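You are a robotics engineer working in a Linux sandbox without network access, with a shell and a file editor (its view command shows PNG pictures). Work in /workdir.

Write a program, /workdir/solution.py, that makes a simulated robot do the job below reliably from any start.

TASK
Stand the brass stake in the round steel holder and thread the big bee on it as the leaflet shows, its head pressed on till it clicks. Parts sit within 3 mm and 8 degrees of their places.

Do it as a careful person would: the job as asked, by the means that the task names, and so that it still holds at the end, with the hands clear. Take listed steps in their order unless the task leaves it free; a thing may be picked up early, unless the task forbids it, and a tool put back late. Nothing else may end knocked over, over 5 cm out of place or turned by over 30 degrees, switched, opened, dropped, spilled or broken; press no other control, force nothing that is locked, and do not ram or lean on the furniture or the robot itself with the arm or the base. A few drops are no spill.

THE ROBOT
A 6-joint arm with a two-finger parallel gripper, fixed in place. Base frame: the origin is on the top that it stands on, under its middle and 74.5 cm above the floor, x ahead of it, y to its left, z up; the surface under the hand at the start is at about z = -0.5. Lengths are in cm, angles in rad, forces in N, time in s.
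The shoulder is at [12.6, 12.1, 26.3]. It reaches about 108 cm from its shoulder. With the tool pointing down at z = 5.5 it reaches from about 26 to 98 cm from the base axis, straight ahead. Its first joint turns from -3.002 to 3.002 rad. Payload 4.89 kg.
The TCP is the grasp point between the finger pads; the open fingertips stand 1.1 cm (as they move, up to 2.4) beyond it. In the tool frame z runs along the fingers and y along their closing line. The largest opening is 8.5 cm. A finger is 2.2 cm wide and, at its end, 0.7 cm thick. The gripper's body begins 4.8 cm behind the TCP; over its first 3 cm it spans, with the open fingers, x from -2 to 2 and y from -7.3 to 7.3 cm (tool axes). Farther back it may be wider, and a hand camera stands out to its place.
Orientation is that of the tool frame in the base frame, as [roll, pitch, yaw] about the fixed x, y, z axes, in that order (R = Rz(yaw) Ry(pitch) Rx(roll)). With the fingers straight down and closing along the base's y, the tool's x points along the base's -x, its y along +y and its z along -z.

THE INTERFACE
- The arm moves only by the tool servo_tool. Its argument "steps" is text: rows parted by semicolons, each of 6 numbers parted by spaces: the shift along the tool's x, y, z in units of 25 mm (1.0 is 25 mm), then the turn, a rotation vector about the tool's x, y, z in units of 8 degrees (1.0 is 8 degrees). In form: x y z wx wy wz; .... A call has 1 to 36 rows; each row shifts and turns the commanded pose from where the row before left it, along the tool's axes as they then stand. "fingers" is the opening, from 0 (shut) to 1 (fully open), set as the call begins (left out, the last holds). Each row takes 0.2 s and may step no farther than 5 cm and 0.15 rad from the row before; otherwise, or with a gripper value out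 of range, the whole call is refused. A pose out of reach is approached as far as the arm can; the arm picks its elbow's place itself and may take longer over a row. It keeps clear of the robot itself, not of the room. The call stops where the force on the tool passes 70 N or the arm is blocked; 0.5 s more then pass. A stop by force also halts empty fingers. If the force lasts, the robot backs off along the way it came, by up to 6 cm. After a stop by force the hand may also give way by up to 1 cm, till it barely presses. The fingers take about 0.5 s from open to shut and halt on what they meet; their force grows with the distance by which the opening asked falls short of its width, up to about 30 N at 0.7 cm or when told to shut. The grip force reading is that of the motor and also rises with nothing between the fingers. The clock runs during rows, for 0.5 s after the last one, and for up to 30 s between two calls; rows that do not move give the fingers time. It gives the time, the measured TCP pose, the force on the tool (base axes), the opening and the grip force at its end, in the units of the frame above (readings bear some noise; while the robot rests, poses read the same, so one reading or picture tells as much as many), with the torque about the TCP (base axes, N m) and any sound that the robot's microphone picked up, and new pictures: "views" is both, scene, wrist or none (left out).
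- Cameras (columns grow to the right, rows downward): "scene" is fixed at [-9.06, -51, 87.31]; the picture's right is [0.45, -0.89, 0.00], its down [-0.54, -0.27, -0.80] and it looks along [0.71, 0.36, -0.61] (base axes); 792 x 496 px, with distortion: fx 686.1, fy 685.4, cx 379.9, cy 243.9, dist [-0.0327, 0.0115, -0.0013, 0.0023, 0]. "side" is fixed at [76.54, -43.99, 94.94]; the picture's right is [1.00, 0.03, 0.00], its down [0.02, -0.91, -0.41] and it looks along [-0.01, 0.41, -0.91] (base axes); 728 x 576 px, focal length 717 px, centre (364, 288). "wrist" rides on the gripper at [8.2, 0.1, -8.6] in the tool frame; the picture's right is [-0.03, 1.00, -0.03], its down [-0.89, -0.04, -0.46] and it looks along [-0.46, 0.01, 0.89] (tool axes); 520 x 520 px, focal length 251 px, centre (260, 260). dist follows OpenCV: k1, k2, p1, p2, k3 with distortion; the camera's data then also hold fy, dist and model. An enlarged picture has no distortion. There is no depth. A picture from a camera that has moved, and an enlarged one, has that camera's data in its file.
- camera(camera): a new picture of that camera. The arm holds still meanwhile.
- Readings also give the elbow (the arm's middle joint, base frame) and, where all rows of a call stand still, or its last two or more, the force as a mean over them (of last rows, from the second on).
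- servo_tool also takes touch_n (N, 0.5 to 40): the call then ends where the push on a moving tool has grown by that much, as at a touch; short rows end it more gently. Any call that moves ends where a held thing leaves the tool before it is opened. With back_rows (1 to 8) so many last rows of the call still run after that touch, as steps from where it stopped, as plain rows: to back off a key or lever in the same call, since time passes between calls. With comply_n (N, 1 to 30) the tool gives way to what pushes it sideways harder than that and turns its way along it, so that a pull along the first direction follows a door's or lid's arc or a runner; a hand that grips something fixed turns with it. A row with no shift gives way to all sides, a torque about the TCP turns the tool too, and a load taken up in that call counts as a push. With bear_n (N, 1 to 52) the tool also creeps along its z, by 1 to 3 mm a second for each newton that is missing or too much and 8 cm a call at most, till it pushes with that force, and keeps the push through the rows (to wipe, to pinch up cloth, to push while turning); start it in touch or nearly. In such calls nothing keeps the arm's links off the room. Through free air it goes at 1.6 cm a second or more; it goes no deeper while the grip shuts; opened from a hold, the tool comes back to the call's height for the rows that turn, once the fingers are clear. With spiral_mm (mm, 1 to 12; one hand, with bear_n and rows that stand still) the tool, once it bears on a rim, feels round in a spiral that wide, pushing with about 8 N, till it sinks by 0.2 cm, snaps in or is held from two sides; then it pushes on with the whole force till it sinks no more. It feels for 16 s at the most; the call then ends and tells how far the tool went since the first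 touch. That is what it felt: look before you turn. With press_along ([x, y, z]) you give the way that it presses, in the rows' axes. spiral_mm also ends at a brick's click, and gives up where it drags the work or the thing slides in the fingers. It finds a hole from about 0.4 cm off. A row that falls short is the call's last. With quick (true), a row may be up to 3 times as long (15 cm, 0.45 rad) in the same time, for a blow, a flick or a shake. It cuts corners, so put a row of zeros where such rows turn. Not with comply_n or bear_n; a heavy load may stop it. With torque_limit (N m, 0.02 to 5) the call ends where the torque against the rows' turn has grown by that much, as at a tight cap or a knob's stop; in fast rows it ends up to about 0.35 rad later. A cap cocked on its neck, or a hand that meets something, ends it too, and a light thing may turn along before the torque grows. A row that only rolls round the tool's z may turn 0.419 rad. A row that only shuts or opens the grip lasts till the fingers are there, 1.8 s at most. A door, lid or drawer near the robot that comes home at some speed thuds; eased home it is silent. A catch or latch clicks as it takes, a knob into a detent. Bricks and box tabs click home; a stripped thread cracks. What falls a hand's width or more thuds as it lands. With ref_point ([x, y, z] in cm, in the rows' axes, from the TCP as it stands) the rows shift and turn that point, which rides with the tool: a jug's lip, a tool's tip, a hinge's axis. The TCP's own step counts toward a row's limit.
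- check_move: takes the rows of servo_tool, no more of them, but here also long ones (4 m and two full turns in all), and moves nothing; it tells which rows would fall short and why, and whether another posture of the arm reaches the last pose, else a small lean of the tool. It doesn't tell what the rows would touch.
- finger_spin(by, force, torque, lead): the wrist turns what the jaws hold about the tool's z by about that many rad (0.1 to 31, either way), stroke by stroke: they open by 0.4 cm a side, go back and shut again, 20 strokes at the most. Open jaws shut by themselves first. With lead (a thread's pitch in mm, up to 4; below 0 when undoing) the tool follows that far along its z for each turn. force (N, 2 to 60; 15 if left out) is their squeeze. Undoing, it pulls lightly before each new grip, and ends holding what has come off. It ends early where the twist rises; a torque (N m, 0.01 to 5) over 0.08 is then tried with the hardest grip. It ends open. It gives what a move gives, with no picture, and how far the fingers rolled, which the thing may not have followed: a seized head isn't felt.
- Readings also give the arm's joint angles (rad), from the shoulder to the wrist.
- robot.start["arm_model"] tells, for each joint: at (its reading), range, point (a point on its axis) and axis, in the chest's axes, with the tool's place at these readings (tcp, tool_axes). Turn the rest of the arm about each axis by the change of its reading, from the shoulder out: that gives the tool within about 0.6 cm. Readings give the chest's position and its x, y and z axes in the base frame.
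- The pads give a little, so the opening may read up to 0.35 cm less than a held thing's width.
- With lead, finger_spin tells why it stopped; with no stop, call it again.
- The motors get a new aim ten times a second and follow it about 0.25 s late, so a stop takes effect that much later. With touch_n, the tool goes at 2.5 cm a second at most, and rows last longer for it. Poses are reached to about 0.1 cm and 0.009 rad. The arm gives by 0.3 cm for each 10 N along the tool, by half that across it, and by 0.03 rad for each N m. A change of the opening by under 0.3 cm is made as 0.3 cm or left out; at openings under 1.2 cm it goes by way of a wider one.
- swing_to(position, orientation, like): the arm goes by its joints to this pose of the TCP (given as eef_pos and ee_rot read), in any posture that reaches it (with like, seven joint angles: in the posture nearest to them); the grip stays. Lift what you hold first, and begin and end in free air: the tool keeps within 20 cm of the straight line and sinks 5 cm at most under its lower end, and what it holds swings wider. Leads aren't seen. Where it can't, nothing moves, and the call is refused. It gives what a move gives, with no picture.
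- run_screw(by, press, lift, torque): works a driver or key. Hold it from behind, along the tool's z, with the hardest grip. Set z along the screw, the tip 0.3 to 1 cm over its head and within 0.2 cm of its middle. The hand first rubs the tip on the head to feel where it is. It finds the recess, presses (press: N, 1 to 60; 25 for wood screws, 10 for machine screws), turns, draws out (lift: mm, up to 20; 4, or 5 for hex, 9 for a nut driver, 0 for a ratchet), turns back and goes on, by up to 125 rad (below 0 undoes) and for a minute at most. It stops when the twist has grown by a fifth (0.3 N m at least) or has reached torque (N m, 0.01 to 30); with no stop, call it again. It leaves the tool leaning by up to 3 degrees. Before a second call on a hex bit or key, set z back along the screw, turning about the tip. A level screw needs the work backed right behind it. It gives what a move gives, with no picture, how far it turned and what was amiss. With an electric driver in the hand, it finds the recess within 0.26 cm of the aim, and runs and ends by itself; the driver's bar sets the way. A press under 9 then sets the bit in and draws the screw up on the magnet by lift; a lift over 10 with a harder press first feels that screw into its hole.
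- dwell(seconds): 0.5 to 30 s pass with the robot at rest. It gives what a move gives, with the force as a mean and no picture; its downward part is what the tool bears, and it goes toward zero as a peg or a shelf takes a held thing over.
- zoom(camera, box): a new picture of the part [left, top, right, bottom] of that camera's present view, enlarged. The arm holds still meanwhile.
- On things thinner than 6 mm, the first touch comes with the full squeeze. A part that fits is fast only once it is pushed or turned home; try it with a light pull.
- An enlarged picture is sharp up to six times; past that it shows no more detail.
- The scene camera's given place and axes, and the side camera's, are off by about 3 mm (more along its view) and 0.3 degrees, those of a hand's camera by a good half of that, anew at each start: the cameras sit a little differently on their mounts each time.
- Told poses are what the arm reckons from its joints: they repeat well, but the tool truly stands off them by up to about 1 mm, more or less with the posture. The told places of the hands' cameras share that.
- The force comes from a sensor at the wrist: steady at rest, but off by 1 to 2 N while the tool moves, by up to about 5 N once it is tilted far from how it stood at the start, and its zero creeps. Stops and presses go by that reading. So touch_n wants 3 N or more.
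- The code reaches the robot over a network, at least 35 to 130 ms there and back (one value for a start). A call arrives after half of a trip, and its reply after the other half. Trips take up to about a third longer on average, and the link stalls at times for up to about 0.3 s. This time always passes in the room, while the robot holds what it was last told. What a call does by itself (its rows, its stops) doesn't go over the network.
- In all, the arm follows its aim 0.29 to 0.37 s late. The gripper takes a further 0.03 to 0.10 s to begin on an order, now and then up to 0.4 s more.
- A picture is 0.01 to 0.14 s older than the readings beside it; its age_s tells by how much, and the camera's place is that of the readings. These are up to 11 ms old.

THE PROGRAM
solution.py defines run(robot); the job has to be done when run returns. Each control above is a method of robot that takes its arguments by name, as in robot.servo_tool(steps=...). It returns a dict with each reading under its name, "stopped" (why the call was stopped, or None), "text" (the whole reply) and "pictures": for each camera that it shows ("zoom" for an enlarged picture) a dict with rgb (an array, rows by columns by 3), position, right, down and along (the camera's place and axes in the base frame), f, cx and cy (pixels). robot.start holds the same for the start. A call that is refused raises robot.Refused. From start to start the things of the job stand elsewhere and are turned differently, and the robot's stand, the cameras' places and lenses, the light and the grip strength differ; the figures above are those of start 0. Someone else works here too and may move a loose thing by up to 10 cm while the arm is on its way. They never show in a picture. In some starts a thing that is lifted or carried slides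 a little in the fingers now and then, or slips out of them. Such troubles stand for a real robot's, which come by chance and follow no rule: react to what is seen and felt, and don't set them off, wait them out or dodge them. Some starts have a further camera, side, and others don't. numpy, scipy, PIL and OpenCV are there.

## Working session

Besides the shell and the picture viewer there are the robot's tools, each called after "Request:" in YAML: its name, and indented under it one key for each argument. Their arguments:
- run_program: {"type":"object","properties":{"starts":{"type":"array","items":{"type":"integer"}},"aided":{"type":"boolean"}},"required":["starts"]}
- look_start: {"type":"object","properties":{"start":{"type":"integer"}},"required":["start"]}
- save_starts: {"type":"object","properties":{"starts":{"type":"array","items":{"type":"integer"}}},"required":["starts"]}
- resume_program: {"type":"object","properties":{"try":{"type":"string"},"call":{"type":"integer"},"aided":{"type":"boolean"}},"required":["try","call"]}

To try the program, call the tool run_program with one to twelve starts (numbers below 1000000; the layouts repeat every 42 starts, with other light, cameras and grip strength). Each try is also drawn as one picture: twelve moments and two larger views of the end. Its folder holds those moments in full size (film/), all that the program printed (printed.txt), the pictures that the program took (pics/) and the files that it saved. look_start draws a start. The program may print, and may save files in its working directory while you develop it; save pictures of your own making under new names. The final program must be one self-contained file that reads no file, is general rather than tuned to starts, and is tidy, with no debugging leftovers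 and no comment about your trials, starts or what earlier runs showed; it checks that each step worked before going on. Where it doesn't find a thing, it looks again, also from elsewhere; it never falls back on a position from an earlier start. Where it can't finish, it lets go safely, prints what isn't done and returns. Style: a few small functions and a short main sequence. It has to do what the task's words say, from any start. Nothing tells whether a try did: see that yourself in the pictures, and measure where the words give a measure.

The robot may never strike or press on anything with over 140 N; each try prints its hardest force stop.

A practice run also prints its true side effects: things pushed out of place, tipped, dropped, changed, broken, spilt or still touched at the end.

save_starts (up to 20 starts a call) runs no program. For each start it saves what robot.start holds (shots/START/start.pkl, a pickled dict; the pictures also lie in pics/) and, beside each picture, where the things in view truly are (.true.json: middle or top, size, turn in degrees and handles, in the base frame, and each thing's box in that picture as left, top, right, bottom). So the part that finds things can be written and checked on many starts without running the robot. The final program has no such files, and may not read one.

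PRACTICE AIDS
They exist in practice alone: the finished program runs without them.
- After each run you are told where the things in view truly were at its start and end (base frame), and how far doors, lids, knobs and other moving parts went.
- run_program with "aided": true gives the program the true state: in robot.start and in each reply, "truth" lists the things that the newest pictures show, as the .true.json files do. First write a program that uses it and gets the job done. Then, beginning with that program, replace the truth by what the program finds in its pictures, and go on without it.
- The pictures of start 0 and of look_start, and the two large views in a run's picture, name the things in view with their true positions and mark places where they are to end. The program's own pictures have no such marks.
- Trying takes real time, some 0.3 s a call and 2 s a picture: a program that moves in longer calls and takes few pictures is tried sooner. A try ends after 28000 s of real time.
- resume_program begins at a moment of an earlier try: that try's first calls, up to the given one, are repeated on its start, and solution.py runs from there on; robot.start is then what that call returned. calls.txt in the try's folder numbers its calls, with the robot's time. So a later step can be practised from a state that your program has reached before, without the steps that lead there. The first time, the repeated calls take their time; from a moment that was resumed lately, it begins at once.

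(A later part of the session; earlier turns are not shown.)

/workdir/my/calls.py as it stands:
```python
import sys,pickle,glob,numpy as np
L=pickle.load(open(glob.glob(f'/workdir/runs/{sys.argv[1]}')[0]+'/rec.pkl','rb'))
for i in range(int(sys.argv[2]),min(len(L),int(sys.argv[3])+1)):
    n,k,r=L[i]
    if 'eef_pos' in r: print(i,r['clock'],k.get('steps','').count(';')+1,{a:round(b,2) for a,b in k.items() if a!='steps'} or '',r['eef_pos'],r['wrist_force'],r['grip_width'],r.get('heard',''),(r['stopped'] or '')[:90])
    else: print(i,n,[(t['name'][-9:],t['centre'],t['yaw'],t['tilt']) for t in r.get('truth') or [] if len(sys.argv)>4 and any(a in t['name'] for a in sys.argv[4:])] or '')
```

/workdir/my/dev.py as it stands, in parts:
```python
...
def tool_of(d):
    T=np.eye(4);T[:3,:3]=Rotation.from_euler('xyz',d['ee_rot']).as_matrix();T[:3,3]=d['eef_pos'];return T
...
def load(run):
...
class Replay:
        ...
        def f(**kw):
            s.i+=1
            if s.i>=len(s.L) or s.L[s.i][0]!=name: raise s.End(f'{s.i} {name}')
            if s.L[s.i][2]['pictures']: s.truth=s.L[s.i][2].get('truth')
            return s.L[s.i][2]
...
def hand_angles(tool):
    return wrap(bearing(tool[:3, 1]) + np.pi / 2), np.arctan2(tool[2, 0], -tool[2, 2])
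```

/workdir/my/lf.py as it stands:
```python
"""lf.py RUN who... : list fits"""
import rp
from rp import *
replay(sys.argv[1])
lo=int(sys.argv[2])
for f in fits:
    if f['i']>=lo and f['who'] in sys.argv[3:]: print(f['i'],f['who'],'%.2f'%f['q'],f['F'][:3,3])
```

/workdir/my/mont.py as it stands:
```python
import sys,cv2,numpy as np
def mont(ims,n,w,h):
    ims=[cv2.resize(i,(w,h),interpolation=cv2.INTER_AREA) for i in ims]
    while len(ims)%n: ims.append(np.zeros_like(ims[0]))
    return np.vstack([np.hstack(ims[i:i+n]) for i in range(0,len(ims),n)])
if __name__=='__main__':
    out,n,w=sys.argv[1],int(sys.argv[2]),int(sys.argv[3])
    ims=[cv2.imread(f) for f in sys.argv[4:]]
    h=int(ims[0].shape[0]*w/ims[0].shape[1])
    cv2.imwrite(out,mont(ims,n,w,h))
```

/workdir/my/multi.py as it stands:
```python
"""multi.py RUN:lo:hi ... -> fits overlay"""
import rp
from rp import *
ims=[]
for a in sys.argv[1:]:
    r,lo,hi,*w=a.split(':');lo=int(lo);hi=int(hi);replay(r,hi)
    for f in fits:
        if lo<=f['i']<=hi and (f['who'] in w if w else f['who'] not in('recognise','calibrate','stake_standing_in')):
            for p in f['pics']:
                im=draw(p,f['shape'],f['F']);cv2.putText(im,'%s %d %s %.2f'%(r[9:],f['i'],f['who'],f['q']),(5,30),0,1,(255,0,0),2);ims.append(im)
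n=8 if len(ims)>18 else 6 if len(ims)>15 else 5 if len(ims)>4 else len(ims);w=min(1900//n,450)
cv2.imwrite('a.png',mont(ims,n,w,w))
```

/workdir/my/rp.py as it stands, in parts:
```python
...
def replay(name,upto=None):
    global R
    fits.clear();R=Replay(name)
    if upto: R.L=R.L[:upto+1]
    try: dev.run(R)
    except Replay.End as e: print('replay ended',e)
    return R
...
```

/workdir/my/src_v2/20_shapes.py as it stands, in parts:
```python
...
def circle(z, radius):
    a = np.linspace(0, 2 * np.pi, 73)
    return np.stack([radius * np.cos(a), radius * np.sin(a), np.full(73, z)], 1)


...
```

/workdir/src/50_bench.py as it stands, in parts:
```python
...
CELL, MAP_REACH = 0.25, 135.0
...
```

```bash
cd /workdir/my; cat > isl.py <<'E'
"""isl.py RUN lo hi x y"""
import rp,dev
from rp import *
lo,hi,x,y=map(float,sys.argv[2:6]);ims=[]
_i=dev.islands;_r=dev.recognise
def i2(t):
    r=_i(t)
    if lo<=rp.R.i<=hi:
        im=np.dstack([t*200]*3)
        for s,z in r: cv2.circle(im,(int((s[1]+MAP_REACH)/CELL),int((s[0]+MAP_REACH)/CELL)),int(z/CELL),(0,0,255),1)
        ims.append(cv2.resize(cv2.getRectSubPix(im,(110,110),((y+MAP_REACH)/CELL,(x+MAP_REACH)/CELL)),(330,330),interpolation=0))
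    return r
def r2(pic,spot,size,*a):
    t=_r(pic,spot,size,*a)
    if lo<=rp.R.i<=hi and norm(spot[:2]-(x,y))<7: print(rp.R.i,spot,round(float(size),2),t and (t.kind.name,t.frame[:3,3],round(float(t.quality),2)))
    return t
dev.islands=i2;dev.recognise=r2
replay(sys.argv[1],int(hi));cv2.imwrite('a.png',mont(ims[:4],4,330,330))
E
python isl.py 023_start15 195 225 67 26
```

```text
Setback: the fingers missed the wings.
Setback: the wings slipped out of the fingers.
209 [64.5   27.25  -0.671] 1.64 ('wings', array([67.875, 26.68 , -0.111]), 0.86)
211 [70.75  24.5   -0.671] 1.39 ('wings', array([67.871, 26.677, -0.101]), 0.84)
replay ended 226 servo_tool
```

View /workdir/my/a.png

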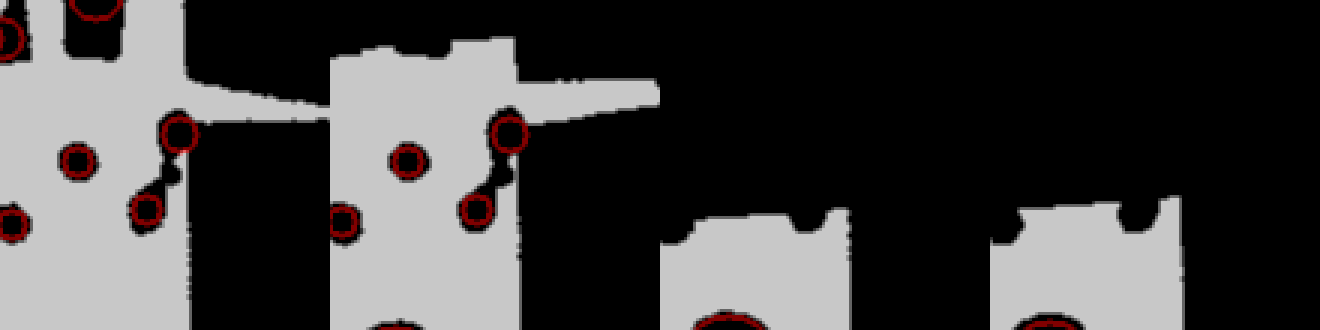

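```bash
cd /workdir/my; python calls.py 023_start29 272 304 wings head | cut -c1-150; python lf.py 023_start32 150 sight_stake | awk '{printf "%s:%s z%s ", $1,$3,$NF}'; python lf.py 023_start32 150 sight_part | awk '{printf "%s:%s ", $1,$3}' | cut -c1-400
```

```text
272 405.8 2  [27.9, -67.26, 18.65] [-0.5, 0.2, 11.6] 2.36  
273 406.9 2  [27.8, -67.21, 18.54] [-0.7, -0.1, 12.2] 2.36  
274 407.9 2  [27.87, -67.27, 18.43] [-0.7, -0.2, 13.5] 2.36  
275 409.0 2  [27.87, -67.22, 18.29] [-0.7, -0.2, 13.7] 2.32  
276 410.1 2  [27.91, -67.21, 18.13] [-0.7, -0.2, 13.7] 2.36  
277 411.1 2  [27.94, -67.12, 18.14] [-0.2, 0.4, 3.3] 2.32  
278 412.4 2 {'fingers': 0.45} [27.9, -67.03, 18.04] [-0.4, 0.1, 0.7] 3.83  
279 413.4 2  [27.81, -67.34, 21.16] [0.0, 0.1, 0.1] 3.83  
280 414.7 3  [31.29, -72.08, 22.52] [-0.3, 0.1, 0.1] 3.83  
281 zoom [('rge wings', [28.9, -67.0, 13.3], -83.0, 2), ('bee head', [28.0, -67.5, 17.6], -91.0, 13)]
282 416.2 4  [22.09, -65.97, 22.61] [0.1, -0.1, 0.3] 3.83  
283 zoom [('rge wings', [28.9, -67.0, 13.3], -83.0, 2), ('bee head', [28.0, -67.5, 17.6], -91.0, 13)]
284 418.0 5  [22.12, -65.97, 31.03] [0.1, 0.2, -0.2] 3.83  
285 420.9 11 {'fingers': 0.12} [27.98, -67.59, 22.45] [-0.1, 0.2, 0.2] 0.92  
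286 422.7 2 {'touch_n': 4} [28.04, -67.51, 20.42] [0.4, -0.1, 1.9] 0.92  stopped in row 1: the force on the tool changed by as much as was asked; the 
287 423.8 2  [27.97, -67.47, 20.42] [-0.1, 0.2, 4.7] 0.92  
288 424.8 2  [27.96, -67.51, 20.41] [0.1, 0.0, 6.3] 0.92  
289 425.9 2  [28.05, -67.54, 20.36] [-0.1, -0.1, 8.8] 0.92  
290 426.9 2  [28.0, -67.57, 20.36] [-0.3, 0.0, 12.8] 0.92  
291 428.0 2  [28.02, -67.57, 20.35] [-0.5, 0.1, 14.6] 0.92  
292 429.0 2  [27.98, -67.49, 20.31] [-0.5, 0.3, 16.6] 0.92  
293 430.1 2  [27.98, -67.48, 20.26] [-0.8, 0.0, 19.0] 0.92  
294 431.1 2  [27.99, -67.52, 20.22] [-1.1, 0.0, 21.9] 0.95  
295 432.2 2  [27.95, -67.51, 20.21] [-0.8, -0.1, 22.9] 0.95  
296 433.2 2  [28.0, -67.49, 20.21] [-0.8, -0.4, 26.7] 0.95  
297 434.3 2  [28.08, -67.41, 19.65] [0.2, 1.2, 18.6] 1.01 snap 
298 435.4 2  [28.05, -67.36, 19.7] [0.6, 1.0, 6.7] 1.01  
299 436.4 2 {'fingers': 0.46} [27.99, -67.44, 22.22] [0.1, -0.2, 0.5] 3.89  
300 437.7 3  [33.76, -68.58, 23.8] [-0.2, 0.1, 0.2] 3.89  
301 zoom [('rge wings', [29.0, -67.0, 13.3], -82.0, 2), ('bee head', [28.2, -67.2, 17.0], -92.0, 3)]
302 439.2 4  [22.83, -70.42, 23.53] [-0.2, -0.2, 0.7] 3.89  
303 zoom [('rge wings', [29.0, -67.0, 13.3], -82.0, 2), ('bee head', [28.2, -67.2, 17.0], -92.0, 3)]
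304 441.1 5  [22.86, -70.4, 31.02] [-0.3, 0.6, -0.1] 3.89  
Setback::head zseen. Setback::yellow zplace. Setback::yellow zplace. 161:0.47 z0.363] 170:0.59 z0.481] 182:0.12 z0.327] 186:0.10 z0.373] 232:0.06 z0.441] 236:0.11 z0.461] 284:0.06 z] 288:0.46 z] 297:0.48 z0.509] 309:0.55 z0.404] 318:0.51 z0.442] 330:0.45 z0.441] 339:0.37 z0.438] 351:0.40 z0.445] 360:0.49 z0.462] 372:0.52 z] 391:0.53 z0.346] Setback::head Setback::yellow Setback::yellow 161:0.48 170:0.58 288:0.47 297:0.56 309:0.54 318:0.52 330:0.45 339:0.72 339:0.42 339:0.37 351:0.71 351:0.37 351:0.36 360:0.72 360:0.39 360:0.36 360:0.57 372:0.72 372:0.41 372:0.37 372:0.56 391:0.75 391:0.38 391:0.39 391:0.57 
```

```bash
cd /workdir/my; python calls.py 023_start29 248 271 wings head | cut -c1-120; python calls.py 023_start32 170 186 flat tail | cut -c1-170;  python multi.py 023_start32:182:182 023_start32:284:288:sight_stake 023_start29:260:262:sight_held >/dev/null
```

```text
248 375.2 3  [33.75, -68.75, 22.32] [-0.4, -0.2, 0.0] 4.36  
249 zoom [('rge wings', [28.8, -66.9, 13.3], -81.0, 2), ('bee head', [13.5, -85.5, 1.5], -27.0, 0)]
250 376.8 4  [22.83, -70.76, 22.16] [0.6, 0.2, 0.0] 4.36  
251 zoom [('rge wings', [28.8, -66.9, 13.3], -81.0, 2), ('bee head', [13.5, -85.5, 1.5], -27.0, 0)]
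252 378.7 5  [22.87, -70.71, 31.0] [0.3, 0.4, -0.7] 4.36  
253 382.0 13 {'fingers': 0.46} [13.47, -85.83, 7.57] [-0.2, 0.3, 0.3] 3.89  
254 zoom [('rge wings', [28.8, -66.9, 13.3], -81.0, 2), ('bee head', [13.5, -85.5, 1.5], -27.0, 0)]
255 383.3 2  [13.49, -85.49, 6.09] [-0.3, 0.1, 0.4] 3.89  
256 385.6 2 {'touch_n': 5} [13.47, -85.64, 2.61] [-0.1, 0.1, 0.5] 3.89  
257 386.8 2 {'fingers': 0.0} [13.47, -85.63, 2.6] [-0.2, 0.2, 0.8] 2.39  
258 388.5 5  [13.38, -85.69, 6.08] [-0.2, 0.5, 0.1] 2.39  
259 393.4 21  [27.79, -67.22, 20.81] [-0.6, 0.1, 0.4] 2.39  
260 394.6 3  [31.48, -71.78, 22.27] [-0.2, 0.7, 0.5] 2.39  
261 zoom [('rge wings', [28.8, -66.9, 13.3], -81.0, 2), ('bee head', [31.5, -71.7, 21.2], -81.0, 2)]
262 396.1 4  [22.01, -66.17, 22.25] [0.2, 0.2, 0.2] 2.39  
263 zoom [('rge wings', [28.8, -66.9, 13.3], -81.0, 2), ('bee head', [22.1, -66.1, 21.1], -81.0, 2)]
264 zoom [('rge wings', [28.8, -66.9, 13.3], -81.0, 2), ('bee head', [22.0, -66.1, 21.1], -81.0, 2)]
265 398.3 4  [27.88, -67.25, 19.6] [0.1, 0.1, 0.1] 2.39  
266 399.5 2 {'touch_n': 4} [27.87, -67.3, 19.04] [-0.8, 0.1, 1.6] 2.39  stopped in row 2: the force on the tool changed 
267 400.6 2  [27.82, -67.24, 18.95] [-0.2, -0.4, 3.2] 2.39  
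268 401.6 2  [27.91, -67.23, 18.88] [-0.4, -0.5, 5.8] 2.39  
269 402.7 2  [27.92, -67.26, 18.87] [-0.3, -0.4, 6.8] 2.39  
270 403.7 2  [27.85, -67.29, 18.81] [-0.3, 0.0, 10.2] 2.39  
271 404.8 2  [27.83, -67.28, 18.68] [0.0, 0.1, 10.0] 2.36  
170 zoom [('tail bead', [-1.3, 78.0, 8.6], -33.0, 2), ('flat bead', [-1.3, 78.1, 10.1], 104.0, 2), ('flat bead', [-2.2, 97.2, 0.5], -12.0, 0), ('flat bead', [12.1, 85.2, 
171 249.5 5  [3.92, 80.04, 30.94] [-0.8, 0.4, -0.2] 5.11  
172 255.2 25 {'fingers': 0.6} [-1.91, 96.77, 7.57] [-0.4, -0.3, 1.3] 5.11  
173 zoom [('tail bead', [-1.3, 78.0, 8.6], -33.0, 2), ('flat bead', [-1.3, 78.1, 10.1], 104.0, 2), ('flat bead', [-2.2, 97.2, 0.5], -12.0, 0), ('flat bead', [12.1, 85.2, 
174 257.9 2  [-1.82, 96.85, 6.03] [-0.8, -0.7, 0.7] 5.11  
175 260.1 2 {'touch_n': 5} [-1.81, 96.82, 2.61] [-0.7, -0.5, 1.0] 5.11  
176 262.0 2 {'fingers': 0.0} [-1.8, 96.83, 2.62] [-1.3, -0.1, 1.3] 3.56  
177 263.7 5  [-1.82, 96.86, 6.08] [-0.9, -0.8, 0.2] 3.56  
178 268.7 21  [-1.46, 78.35, 20.78] [-2.9, -0.2, 0.0] 3.56  
179 269.7 2  [-3.54, 78.66, 21.76] [-2.3, -0.1, -0.9] 3.56  
180 zoom [('tail bead', [-1.3, 78.0, 8.6], -33.0, 2), ('flat bead', [-1.3, 78.1, 10.1], 104.0, 2), ('flat bead', [-3.8, 78.3, 19.6], 79.0, 3), ('flat bead', [12.1, 85.2, 
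181 271.3 4  [4.38, 76.84, 21.79] [-3.8, -0.4, -0.2] 3.56  
182 zoom [('tail bead', [-1.3, 78.0, 8.6], -33.0, 2), ('flat bead', [-1.3, 78.1, 10.1], 104.0, 2), ('flat bead', [4.2, 76.5, 19.6], 79.0, 3), ('flat bead', [12.1, 85.2, 0
183 272.8 3  [-3.29, 78.37, 21.78] [-2.6, -0.5, -0.5] 3.56  
184 zoom [('tail bead', [-1.3, 78.0, 8.6], -33.0, 2), ('flat bead', [-1.3, 78.1, 10.1], 104.0, 2), ('flat bead', [-3.5, 78.0, 19.6], 79.0, 3), ('flat bead', [12.1, 85.2, 
185 274.3 4  [8.0, 77.16, 21.78] [-2.9, 0.3, -0.5] 3.56  
186 zoom [('tail bead', [-1.3, 78.0, 8.6], -33.0, 2), ('flat bead', [-1.3, 78.1, 10.1], 104.0, 2), ('flat bead', [7.8, 76.8, 19.6], 79.0, 3), ('flat bead', [12.1, 85.2, 0
```

View /workdir/my/a.png

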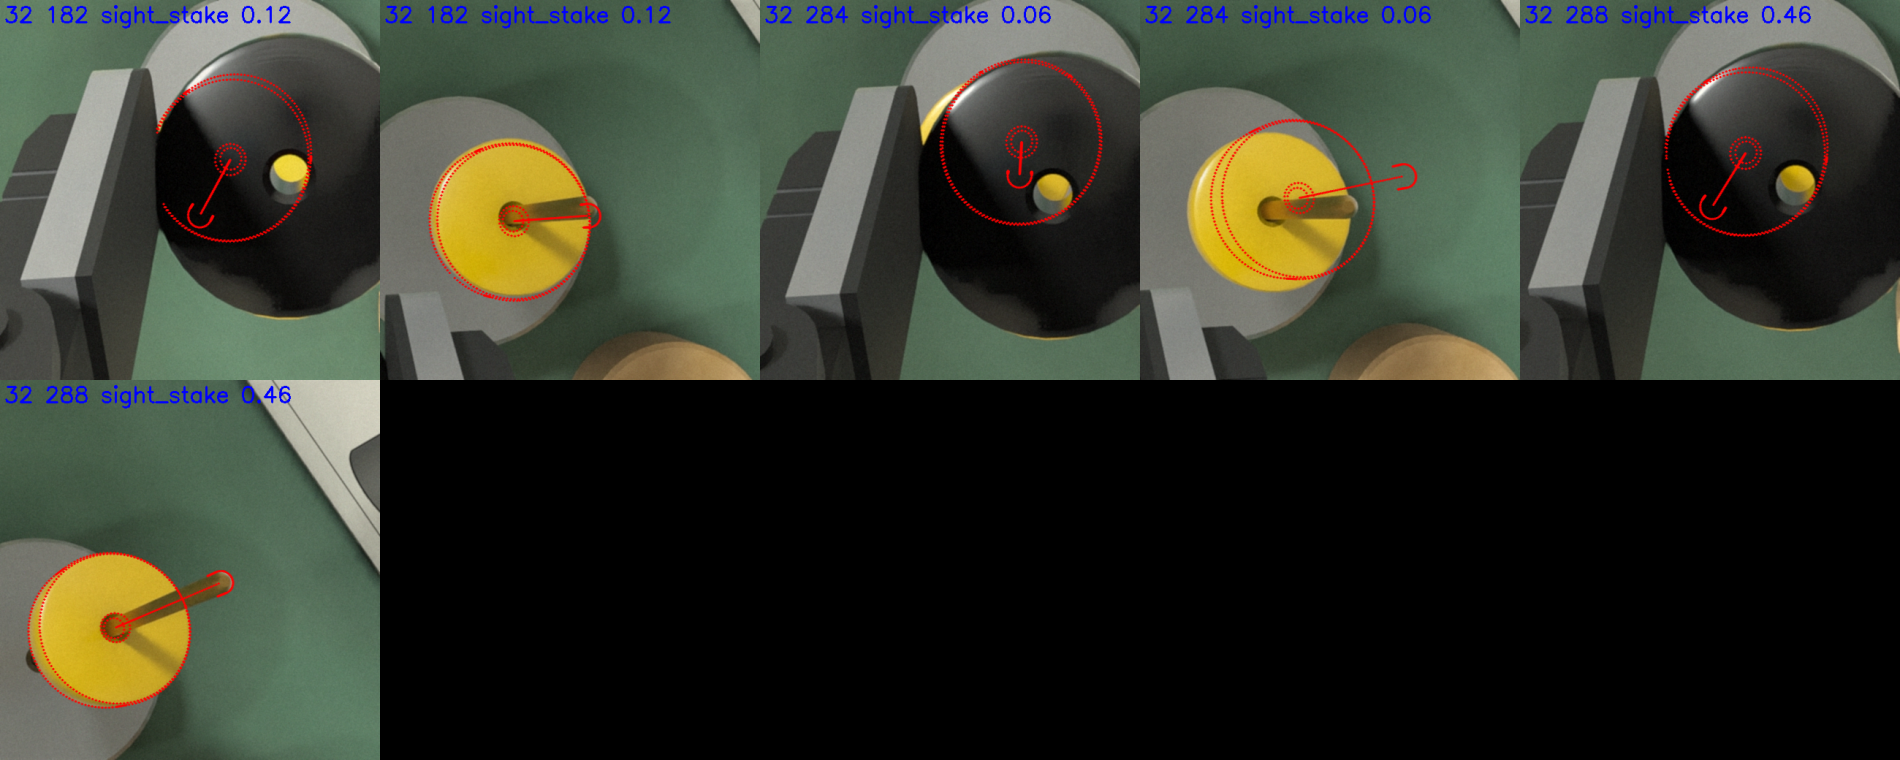

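```bash
cd /workdir/my; cat > hp.py <<'E'
from dev import *
for d in sorted(glob.glob('/workdir/runs/'+sys.argv[1])):
    try: L=pickle.load(open(d+'/rec.pkl','rb'))
    except Exception: continue
    sn=[i for i,(n,k,r) in enumerate(L) if 'snap' in str(r.get('heard'))]
    if not sn: continue
    g=[i for i,(n,k,r) in enumerate(L[:sn[-1]]) if k.get('fingers')==0][-1];out=[];F=[];turn=None;ws=[]
    for i in range(g,len(L)):
        n,k,r=L[i]
        if n=='servo_tool':
            T=tool_of(r)
            if 'touch_n' in k: F=[];ws=[];z=L[i-1][2]['wrist_force'][2];on=True
            if 'fingers' in k and len(F)>1: out.append('[F%.0f w%.2f>%.2f%s]'%(max(F)-z,ws[0],ws[-1],'*' if i>sn[-1] else ''));F=[]
            elif F or 'touch_n' in k: F.append(r['wrist_force'][2]);ws.append(r['grip_width'])
        elif L[i+1][0]!='zoom' and (i+2>=len(L) or L[i+2][0]!='zoom'):
            t={x['name']:x for x in r['truth']}
            if 'bee head' not in t or 'pair of large wings' not in t: continue
            h,w=t['bee head'],t['pair of large wings']
            if turn is None: a=np.degrees(hand_angles(T));turn=(a[0]-h['yaw'])%360;out.append('turn%3.0f(%2.0f) lean%3.0f'%(turn,turn%30,a[1]))
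            out.append('d%+.0f t%d'%((h['yaw']-w['yaw']+180)%360-180,h['tilt']))
    print(d[14:17],d[23:].rjust(5),*out)
E
python hp.py '02*'
```

```text
020     1 turn120( 0) lean  1 d+0 t2 [F14 w2.35>2.35*] d-1 t2 d-1 t2 d-1 t2 d-1 t2 d-1 t2 d-1 t2 d-1 t2 d-1 t2 d-1 t2 d-1 t2 d-1 t2 d-1 t2 d-1 t2 d-1 t2 d-1 t2 d-1 t2 d-1 t2
020    14 turn170(20) lean  1 d+0 t3 [F9 w2.36>2.36*] d+0 t2
020     5 turn302( 2) lean  0 d-1 t3 [F18 w2.37>2.37*] d+0 t2 d+0 t2 d+0 t2 d+0 t2 d+0 t2 d+0 t2 d+0 t2 d+0 t2 d+0 t2 d+0 t2 d+0 t2 d+0 t2 d+0 t2 d+0 t2 d+0 t2 d+0 t2 d+0 t2
020 50001 turn 40(10) lean 30 d+0 t2 [F12 w2.41>2.41*] d+1 t2
020     6 turn194(14) lean  1 d-4 t1 [F12 w2.35>2.35*] d+1 t1
020     7 turn179(29) lean 26 d+0 t2 [F15 w2.40>2.40*] d+0 t2
021    11 turn 38( 8) lean  0 d+2 t3 [F15 w2.37>2.37*] d+3 t3
021    18 turn  0( 0) lean  0 d+0 t2 [F12 w2.41>2.37] d+0 t11 [F14 w0.96>1.00*] d+1 t2
021    19 turn279( 9) lean -0 d+1 t3 [F11 w2.37>2.37*] d+0 t2
021    20 turn 30( 0) lean  3 d+0 t3 [F17 w2.35>2.35] d+1 t12 [F21 w1.07>0.63*] d+2 t2
021    21 turn349(19) lean 18 d+1 t2 [F7 w2.35>2.35] d+0 t4 [F43 w0.96>0.72*] d-1 t2
021    22 turn201(21) lean -9 d+0 t1 [F10 w2.41>2.41*] d+1 t2
021    25 turn 20(20) lean  9 d+0 t1 [F13 w2.40>2.40*] d+1 t2
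022    16 turn319(19) lean  0 d+1 t1 [F12 w2.40>2.33] d-3 t13 [F15 w0.93>0.95*] d-3 t3
022    24 turn260(20) lean -0 d+0 t4 [F12 w2.37>2.37*] d+0 t2
022    26 turn 30( 0) lean  1 d+0 t3 [F10 w2.35>2.35*] d+1 t2
022    27 turn340(10) lean 12 d+0 t2 [F9 w2.40>2.40*] d+0 t2
022     6 turn190(10) lean -1 d+0 t2 [F11 w2.35>2.35*] d+1 t1
023    28 turn360(30) lean  1 d+0 t3 [F16 w2.39>2.39*] d+0 t2
023    29 turn140(20) lean  1 d+0 t2 [F14 w2.39>2.32] d-8 t13 [F26 w0.92>1.01*] d-10 t3
023    30 turn230(20) lean  0 d+0 t2 [F11 w2.40>2.36*] d-1 t2
023    32 turn  0( 0) lean -0 d+0 t4 [F16 w2.41>2.41*] d+0 t3
023    33 turn310(10) lean  0 d+0 t0 [F15 w2.42>2.34] d+1 t2 [F18 w1.08>1.08*] d+0 t0
```

```bash
cd /workdir/my; python - <<'E'
from dev import *
for d in sorted(glob.glob('/workdir/runs/02*')):
    try: L=pickle.load(open(d+'/rec.pkl','rb'))
    except Exception: continue
    sn=[i for i,(n,k,r) in enumerate(L) if 'snap' in str(r.get('heard'))]
    if not sn: continue
    g=[i for i,(n,k,r) in enumerate(L[:sn[-1]]) if k.get('fingers')==0][-1]
    t=[i for i in range(g,sn[-1]+1) if 'touch_n' in L[i][1]][0];z0=L[t-1][2]['eef_pos'][2]-1.43;f0=L[t-1][2]['wrist_force'][2];o=[]
    for i in range(t,len(L)):
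        r=L[i][2]
        if 'fingers' in L[i][1]: break
        o.append('%.2f/%.0f%s'%(r['eef_pos'][2]-z0,r['wrist_force'][2]-f0,'*'*(i in sn)))
        if i in sn: break
    print(d[23:].rjust(5),'g%.0f'%r['grasp_force'],*[x[1:] if x[0]=='0' else x for x in o])
E
```

```text
    1 g42 .81/0 .79/3 .72/5 .71/7 .67/10 .57/10 .50/12 .45/14 -0.02/7*
   14 g30 .50/-2 .48/0 .47/3 .46/6 .45/7 .15/6*
    5 g44 .80/2 .76/3 .71/5 .67/7 .63/8 .61/10 .52/11 .47/14 .43/16 .38/18 -0.11/11*
50001 g41 .65/-1 .65/2 .64/4 .63/6 .58/7 .52/9 .49/10 .45/12 -0.02/8*
    6 g32 .61/0 .58/2 .49/3 .43/5 .34/7 .33/8 .24/10 -0.11/7*
    7 g42 .83/2 .79/3 .75/5 .72/6 .70/8 .67/10 .56/11 .53/12 .49/14 .46/15 -0.04/11*
   11 g38 .78/2 .79/4 .73/6 .69/8 .67/10 .56/11 .51/13 .47/15 -0.05/9*
   18 g0 .75/-1 .69/0 .67/4 .65/6 .63/8 .51/10 .44/12 .32/12 .17/12 .00/12 .03/1
   19 g41 .82/-1 .73/-1 .66/3 .66/5 .61/8 .38/6 .23/6*
   20 g0 .81/1 .79/4 .73/5 .70/7 .67/9 .66/11 .55/11 .52/14 .47/16 .29/15 .18/16 .13/17 -0.08/17 -0.05/6
   21 g0 .43/0 .34/2 .27/4 .26/5 .23/6 .12/7 .13/3
   22 g28 .58/-1 .63/2 .61/4 .56/7 .52/8 .47/10 .04/6*
   25 g29 .87/2 .81/3 .75/6 .72/7 .68/9 .58/9 .56/11 .47/12 .37/13 -0.11/8*
   16 g0 .81/1 .78/3 .72/5 .69/7 .62/8 .48/10 .40/11 .35/12 .22/12 .06/12 .05/4
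   24 g30 .54/-1 .54/1 .53/4 .53/6 .45/9 .37/11 .35/12 -0.14/8*
   26 g32 .59/-2 .58/0 .50/2 .49/6 .48/8 .25/6 .13/6*
   27 g26 .68/-1 .59/-0 .60/2 .59/5 .59/7 .55/8 .51/9 .05/6*
    6 g32 .71/-1 .68/1 .68/4 .67/6 .60/8 .55/10 .19/6*
   28 g38 .61/-2 .54/0 .55/3 .54/6 .53/7 .46/11 .42/12 .36/14 .33/16 -0.14/10*
   29 g0 .87/2 .78/3 .71/6 .70/7 .64/10 .51/10 .48/12 .37/12 .26/13 .12/14 -0.04/14 -0.03/3
   30 g34 .77/1 .73/4 .69/6 .65/8 .54/8 .50/10 .41/11 -0.08/7*
   32 g44 .89/2 .85/4 .80/6 .76/8 .72/9 .64/10 .61/12 .54/14 .52/16 .03/10*
   33 g0 .91/1 .89/4 .83/5 .78/8 .74/10 .69/12 .49/10 .45/13 .34/14 .22/14 .07/15 .07/3
```

```bash
cd /workdir; ls; wc -l src/*; cat my/build.sh; cat src/10_geom.py src/20_shapes.py src/25_kinds.py
```

```text
__pycache__
my
pics
runs
shots
solution.py
src
start0
   82 src/10_geom.py
  115 src/20_shapes.py
   69 src/25_kinds.py
   94 src/30_match.py
  155 src/40_arm.py
  108 src/45_finding.py
  182 src/50_bench.py
  113 src/60_plan.py
  264 src/70_steps.py
 1182 total
#!/bin/bash
# usage: build.sh [extra files]
cd /workdir; cat src/*.py "$@" > solution.py; python -m py_compile solution.py && wc -l solution.py
"""Stand the brass stake in the steel holder and build the big bee on it.

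Lengths are in cm, angles in rad; poses are 4x4 matrices in the base frame.
"""
import itertools
from contextlib import suppress
from dataclasses import dataclass

import cv2
import numpy as np
from numpy.linalg import inv, norm
from scipy import ndimage
from scipy.spatial.distance import cdist
from scipy.spatial.transform import Rotation

UP = np.array([0.0, 0.0, 1.0])


class Trouble(Exception):
    """A step did not work out and may be tried again."""


class Stuck(Exception):
    """The job cannot go on."""


# ---------------------------------------------------------------- geometry

def pose(position=(0, 0, 0), turn=(0, 0, 0)):
    out = np.eye(4)
    out[:3, :3] = Rotation.from_rotvec(turn).as_matrix()
    out[:3, 3] = position
    return out


def apply(frame, points):
    return np.asarray(points) @ frame[:3, :3].T + frame[:3, 3]


def shifted(frame, by):
    return pose(by) @ frame


def unit(v):
    return v / np.maximum(norm(v, axis=-1, keepdims=True), 1e-9)


def wrap(angle):
    return (angle + np.pi) % (2 * np.pi) - np.pi


def heading(angle):
    return np.array([np.cos(angle), np.sin(angle), 0.0])


def bearing(v):
    return np.arctan2(v[1], v[0])


def hand_pose(position, azimuth, lean):
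    """Tool pose with a level closing line, the camera side facing `azimuth` and raised by `lean`."""
    return pose(position, azimuth * UP) @ pose(turn=(np.pi, 0, 0)) @ pose(turn=(0, lean, 0))


def fingertip(opening):
    """How far the fingertips stand beyond the TCP."""
    return np.sqrt(5.715 ** 2 - (opening / 2 - 0.6) ** 2) - 3.28


def project(pic, points):
    """Pixel of each point; points behind the camera land far outside the picture."""
    d = np.asarray(points) - pic["position"]
    depth = np.maximum(d @ pic["along"], 1e-3)
    return np.stack([pic["cx"] + pic["f"] * (d @ pic["right"]) / depth,
                     pic["cy"] + pic["f"] * (d @ pic["down"]) / depth], -1)


def sample(image, pixels):
    """Image values at a 2-D array of pixels, zero outside the image."""
    return cv2.remap(image, np.clip(pixels, -9, 9999).astype(np.float32), None, cv2.INTER_LINEAR)


# ---------------------------------------------------------------- shapes
# A shape maps the camera's place in the shape's frame to its outline: rows of a point, the
# tangent there and a half width (0 for an edge, the radius for a wire).

def polyline(corners, spacing=0.08, radius=0.0):
    corners = np.asarray(corners, float)
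    sides = np.diff(corners, axis=0)
    ends = np.r_[0, np.cumsum(norm(sides, axis=1))]
    at = np.arange(spacing / 2, ends[-1], spacing)
    i = np.searchsorted(ends, at) - 1
    return np.c_[corners[i] + unit(sides[i]) * (at - ends[i])[:, None], unit(sides[i]), np.full(len(i), radius)]


def circle(z, radius):
    a = np.linspace(0, 2 * np.pi, 73)
    return np.stack([radius * np.cos(a), radius * np.sin(a), np.full(73, z)], 1)


def silhouette(profile, eye, spacing):
    """Outline of a convex turned body given as (height, radius) pairs."""
    points = np.concatenate([circle(z, r) for z, r in profile])
    rays = (points - eye) @ np.linalg.svd((points.mean(0) - eye)[None])[2].T
    hull = cv2.convexHull((1e3 * rays[:, 1:] / rays[:, :1]).astype(np.float32), returnPoints=False)[:, 0]
    return polyline(points[np.r_[hull, hull[0]]], spacing)


def turned(profile, rims=()):
    """Shape of a turned body: its silhouette and the rims on the end that faces the camera."""
    spacing = max(r for _, r in profile) / 22

    def shape(eye):
        seen = [polyline(circle(z, r), spacing) for z, r in rims if (eye[2] - z) * np.sign(z) > 1]
        return np.concatenate([silhouette(profile, eye, spacing)] + seen)
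    return shape


def both_ends(half):
    return [(-z, r) for z, r in half[::-1]] + half


def bore(z, mouth=0.34, radius=0.237):
    return [(z, mouth), (z - mouth + radius, radius)]


def placed(shape, frame):
    def moved(eye):
        outline = shape(apply(inv(frame), eye))
        return np.c_[apply(frame, outline[:, :3]), outline[:, 3:6] @ frame[:3, :3].T, outline[:, 6]]
    return moved


def together(*shapes):
    return lambda eye: np.concatenate([shape(eye) for shape in shapes])


def unhidden(outline, eye, radius):
    """Drop what lies behind a ball of this radius round the origin."""
    rays = unit(outline[:, :3] - eye)
    behind = (outline[:, :3] * rays).sum(1) > 0
    return outline[~behind | (norm(np.cross(rays, eye), axis=1) > radius)]


FEELERS = np.concatenate([polyline([(0.42 * side, 0, 1.14), (0.61 * side, 0, 1.89), (1.1 * side, 0, 2.19)], 0.025, 0.055)
                          for side in (1, -1)])
EYES = np.concatenate([apply(pose(turn=a * UP) @ pose(turn=(1.35, 0, 0)), circle(1.21, 0.165)[:-1:6])
                       for a in (0.39, -0.39)])
ball_shape = turned([(1.2 * np.sin(a), 1.22 * np.cos(a)) for a in np.linspace(-1.3, 1.3, 9)])
skull_shape = turned([(-1.02, 0.59), (-0.76, 1.03), (-0.33, 1.2), (0.33, 1.2), (0.87, 0.97), (1.15, 0.48)])


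def head_shape(eye):
    return np.concatenate([skull_shape(eye), unhidden(FEELERS, eye, 1.15)])


hub_shape = turned(both_ends([(0.49, 0.7), (0.52, 0.67)]), both_ends([(0.52, 0.67), (0.52, 0.29)]))


def wings_shape(eye):
    x = np.array([0.9, 1.93, 2.93, 3.69, 4.43, 4.92, 5.25, 5.44, 4.93, 4.34, 3.57, 2.75, 1.93, 0.9])
    y = np.array([-0.07, -0.27, -0.47, -0.54, -0.34, 0.12, 0.69, 1.38, 1.91, 2.26, 2.39, 2.09, 1.44, 0.58])
    blade = np.c_[x, y, 0.202 * x + 0.058 * y - 0.49]
    return np.concatenate([hub_shape(eye)] + [unhidden(polyline(blade * [side, 1, 1], 0.07), eye, 0.8)
                                              for side in (1, -1)])


def wing_ends_shape(eye):
    outline = wings_shape(eye)
    return outline[abs(outline[:, 0]) > 2.9]


def point_shape(eye):
    """A pointed end of the stake, up to z = 0."""
    outline = silhouette([(-1.0, 0.2), (-0.23, 0.2), (0.0, 0.077)], eye, 0.025)
    return outline[outline[:, 2] > -0.6]


def rod_shape(low, high):
    return lambda eye: polyline([low * UP, high * UP], 0.1, 0.2)


TIP, COLLAR_TOP, HOLE_DEPTH = 16.0, 7.0, 2.8  # along the stake from its foot
collar_shape = placed(turned(both_ends([(0.54, 0.6), (0.58, 0.56)]), [(0.58, 0.56)]), pose(6.4 * UP))
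tip_shape = placed(point_shape, pose(TIP * UP))
stake_top_shape = together(collar_shape, rod_shape(COLLAR_TOP + 0.2, TIP - 0.6), tip_shape)
stake_shape = together(stake_top_shape, rod_shape(0.6, 4.6), placed(point_shape, pose(turn=(np.pi, 0, 0))))


def pads_shape(opening):
    """Straight edges of the finger pads in the tool frame."""
    y, z = opening / 2, fingertip(opening)
    edges = np.array([[(0.7, y, z), (-0.7, y, z)], [(-1.1, y, z - 0.4), (-1.1, y, z - 3.2)],
                      [(1.1, y + 0.66, z - 0.4), (1.1, y + 0.66, z - 3.5)]])
    return lambda eye: np.concatenate([polyline(e * [1, side, 1], 0.04) for e in edges for side in (1, -1)])


# ---------------------------------------------------------------- the things of the job

@dataclass(eq=False)
class Kind:
    name: str
    warm: bool  # yellow, brass or wood rather than black or grey
    radius: float
    rests: dict  # for each tilt in degrees at which it can rest, the height of its origin
    shape: object
    balls: list  # (x, y, z, radius) that enclose it

    def resting(self, tilt, spot=0):
        return pose(spot + self.rests[tilt] * UP, (np.radians(tilt), 0, 0))


@dataclass(eq=False)
class Thing:
    kind: Kind
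    frame: np.ndarray
    quality: float = 1.0

    def tilt(self):
        return np.degrees(np.arccos(np.clip(self.frame[2, 2], -1, 1)))

    def lies(self):
        return 15 < self.tilt() < 165

    def is_planted(self):
        return self.kind is STAKE and not self.lies()

    def rest_height(self):
        return self.kind.rests[min(self.kind.rests, key=lambda tilt: abs(tilt - self.tilt()))]

    def grip_point(self):
        along = 0 if self.kind is not STAKE else COLLAR_TOP + 2 if self.lies() else TIP - 1.5
        return apply(self.frame, along * UP)

    def carried_by(self, frame):
        return Thing(self.kind, frame @ self.frame)


def balls_of(things):
    return np.array([[*apply(t.frame, ball[:3]), ball[3]] for t in things for ball in t.kind.balls]).reshape(-1, 4)


def round_kind(name, warm, rests, profile, rims):
    radius = max(r for _, r in profile)
    return Kind(name, warm, radius, rests, turned(profile, rims), [(0, 0, 0, np.hypot(radius, 0.8 * rests[0]))])


FLAT = {0: 0.55, 90: 1.8}, both_ends([(0.4, 1.8), (0.503, 1.755)]), both_ends([(0.503, 1.755)] + bore(0.55))
YELLOW = round_kind("yellow flat bead", True, *FLAT)
BLACK = round_kind("black flat bead", False, *FLAT)
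BARREL = round_kind("barrel bead", True, {0: 0.8, 90: 1.45}, both_ends([(0.405, 1.45), (0.682, 1.333)]),
                    both_ends([(0.682, 1.333)] + bore(0.8)))
TAIL = round_kind("tail bead", False, {0: 1.0, 49: 1.27, 87: 1.55, 180: 1.0},
                  [(-1, 0.815), (-0.51, 1.24), (-0.11, 1.47), (0.19, 1.566), (0.9, 1.6), (1, 1.5)],
                  [(1, 1.5), (-1, 0.815), (-1, 0.34)] + bore(1))
NUT = round_kind("thumb nut", True, {0: 0.7}, both_ends([(0.7, 1.4)]), [(0.7, 0.45)])
REST = round_kind("stake rest", True, {0: 1.5}, both_ends([(1.5, 2.8)]), [(1.5, 2.8)])
HOLDER = round_kind("holder", False, {0: 1.7}, [(1.55, 3.8), (1.7, 3.65)], [(1.7, 0.43), (1.5, 0.22)])
WINGS = Kind("wings", False, 0.7, {0: 0.53}, wings_shape,
             [(0, 0, 0, 0.9), (2.2, 0.6, 0, 1.3), (-2.2, 0.6, 0, 1.3), (3.8, 0.9, 0.3, 1.75), (-3.8, 0.9, 0.3, 1.75)])
HEAD = Kind("head", False, 1.2, {0: 1.03, 90: 1.2}, head_shape,
            [(0, 0, 0, 1.3), (0.8, 0, 1.9, 0.5), (-0.8, 0, 1.9, 0.5)])
STAKE = Kind("stake", True, 0.2, {0: 0.6, 92.6: 0.92}, stake_shape, [(0, 0, z, 0.9) for z in np.arange(0.5, TIP, 1.5)])
LEAFLET_ORDER = [STAKE, TAIL, YELLOW, BLACK, YELLOW, WINGS, BARREL, HEAD]
```

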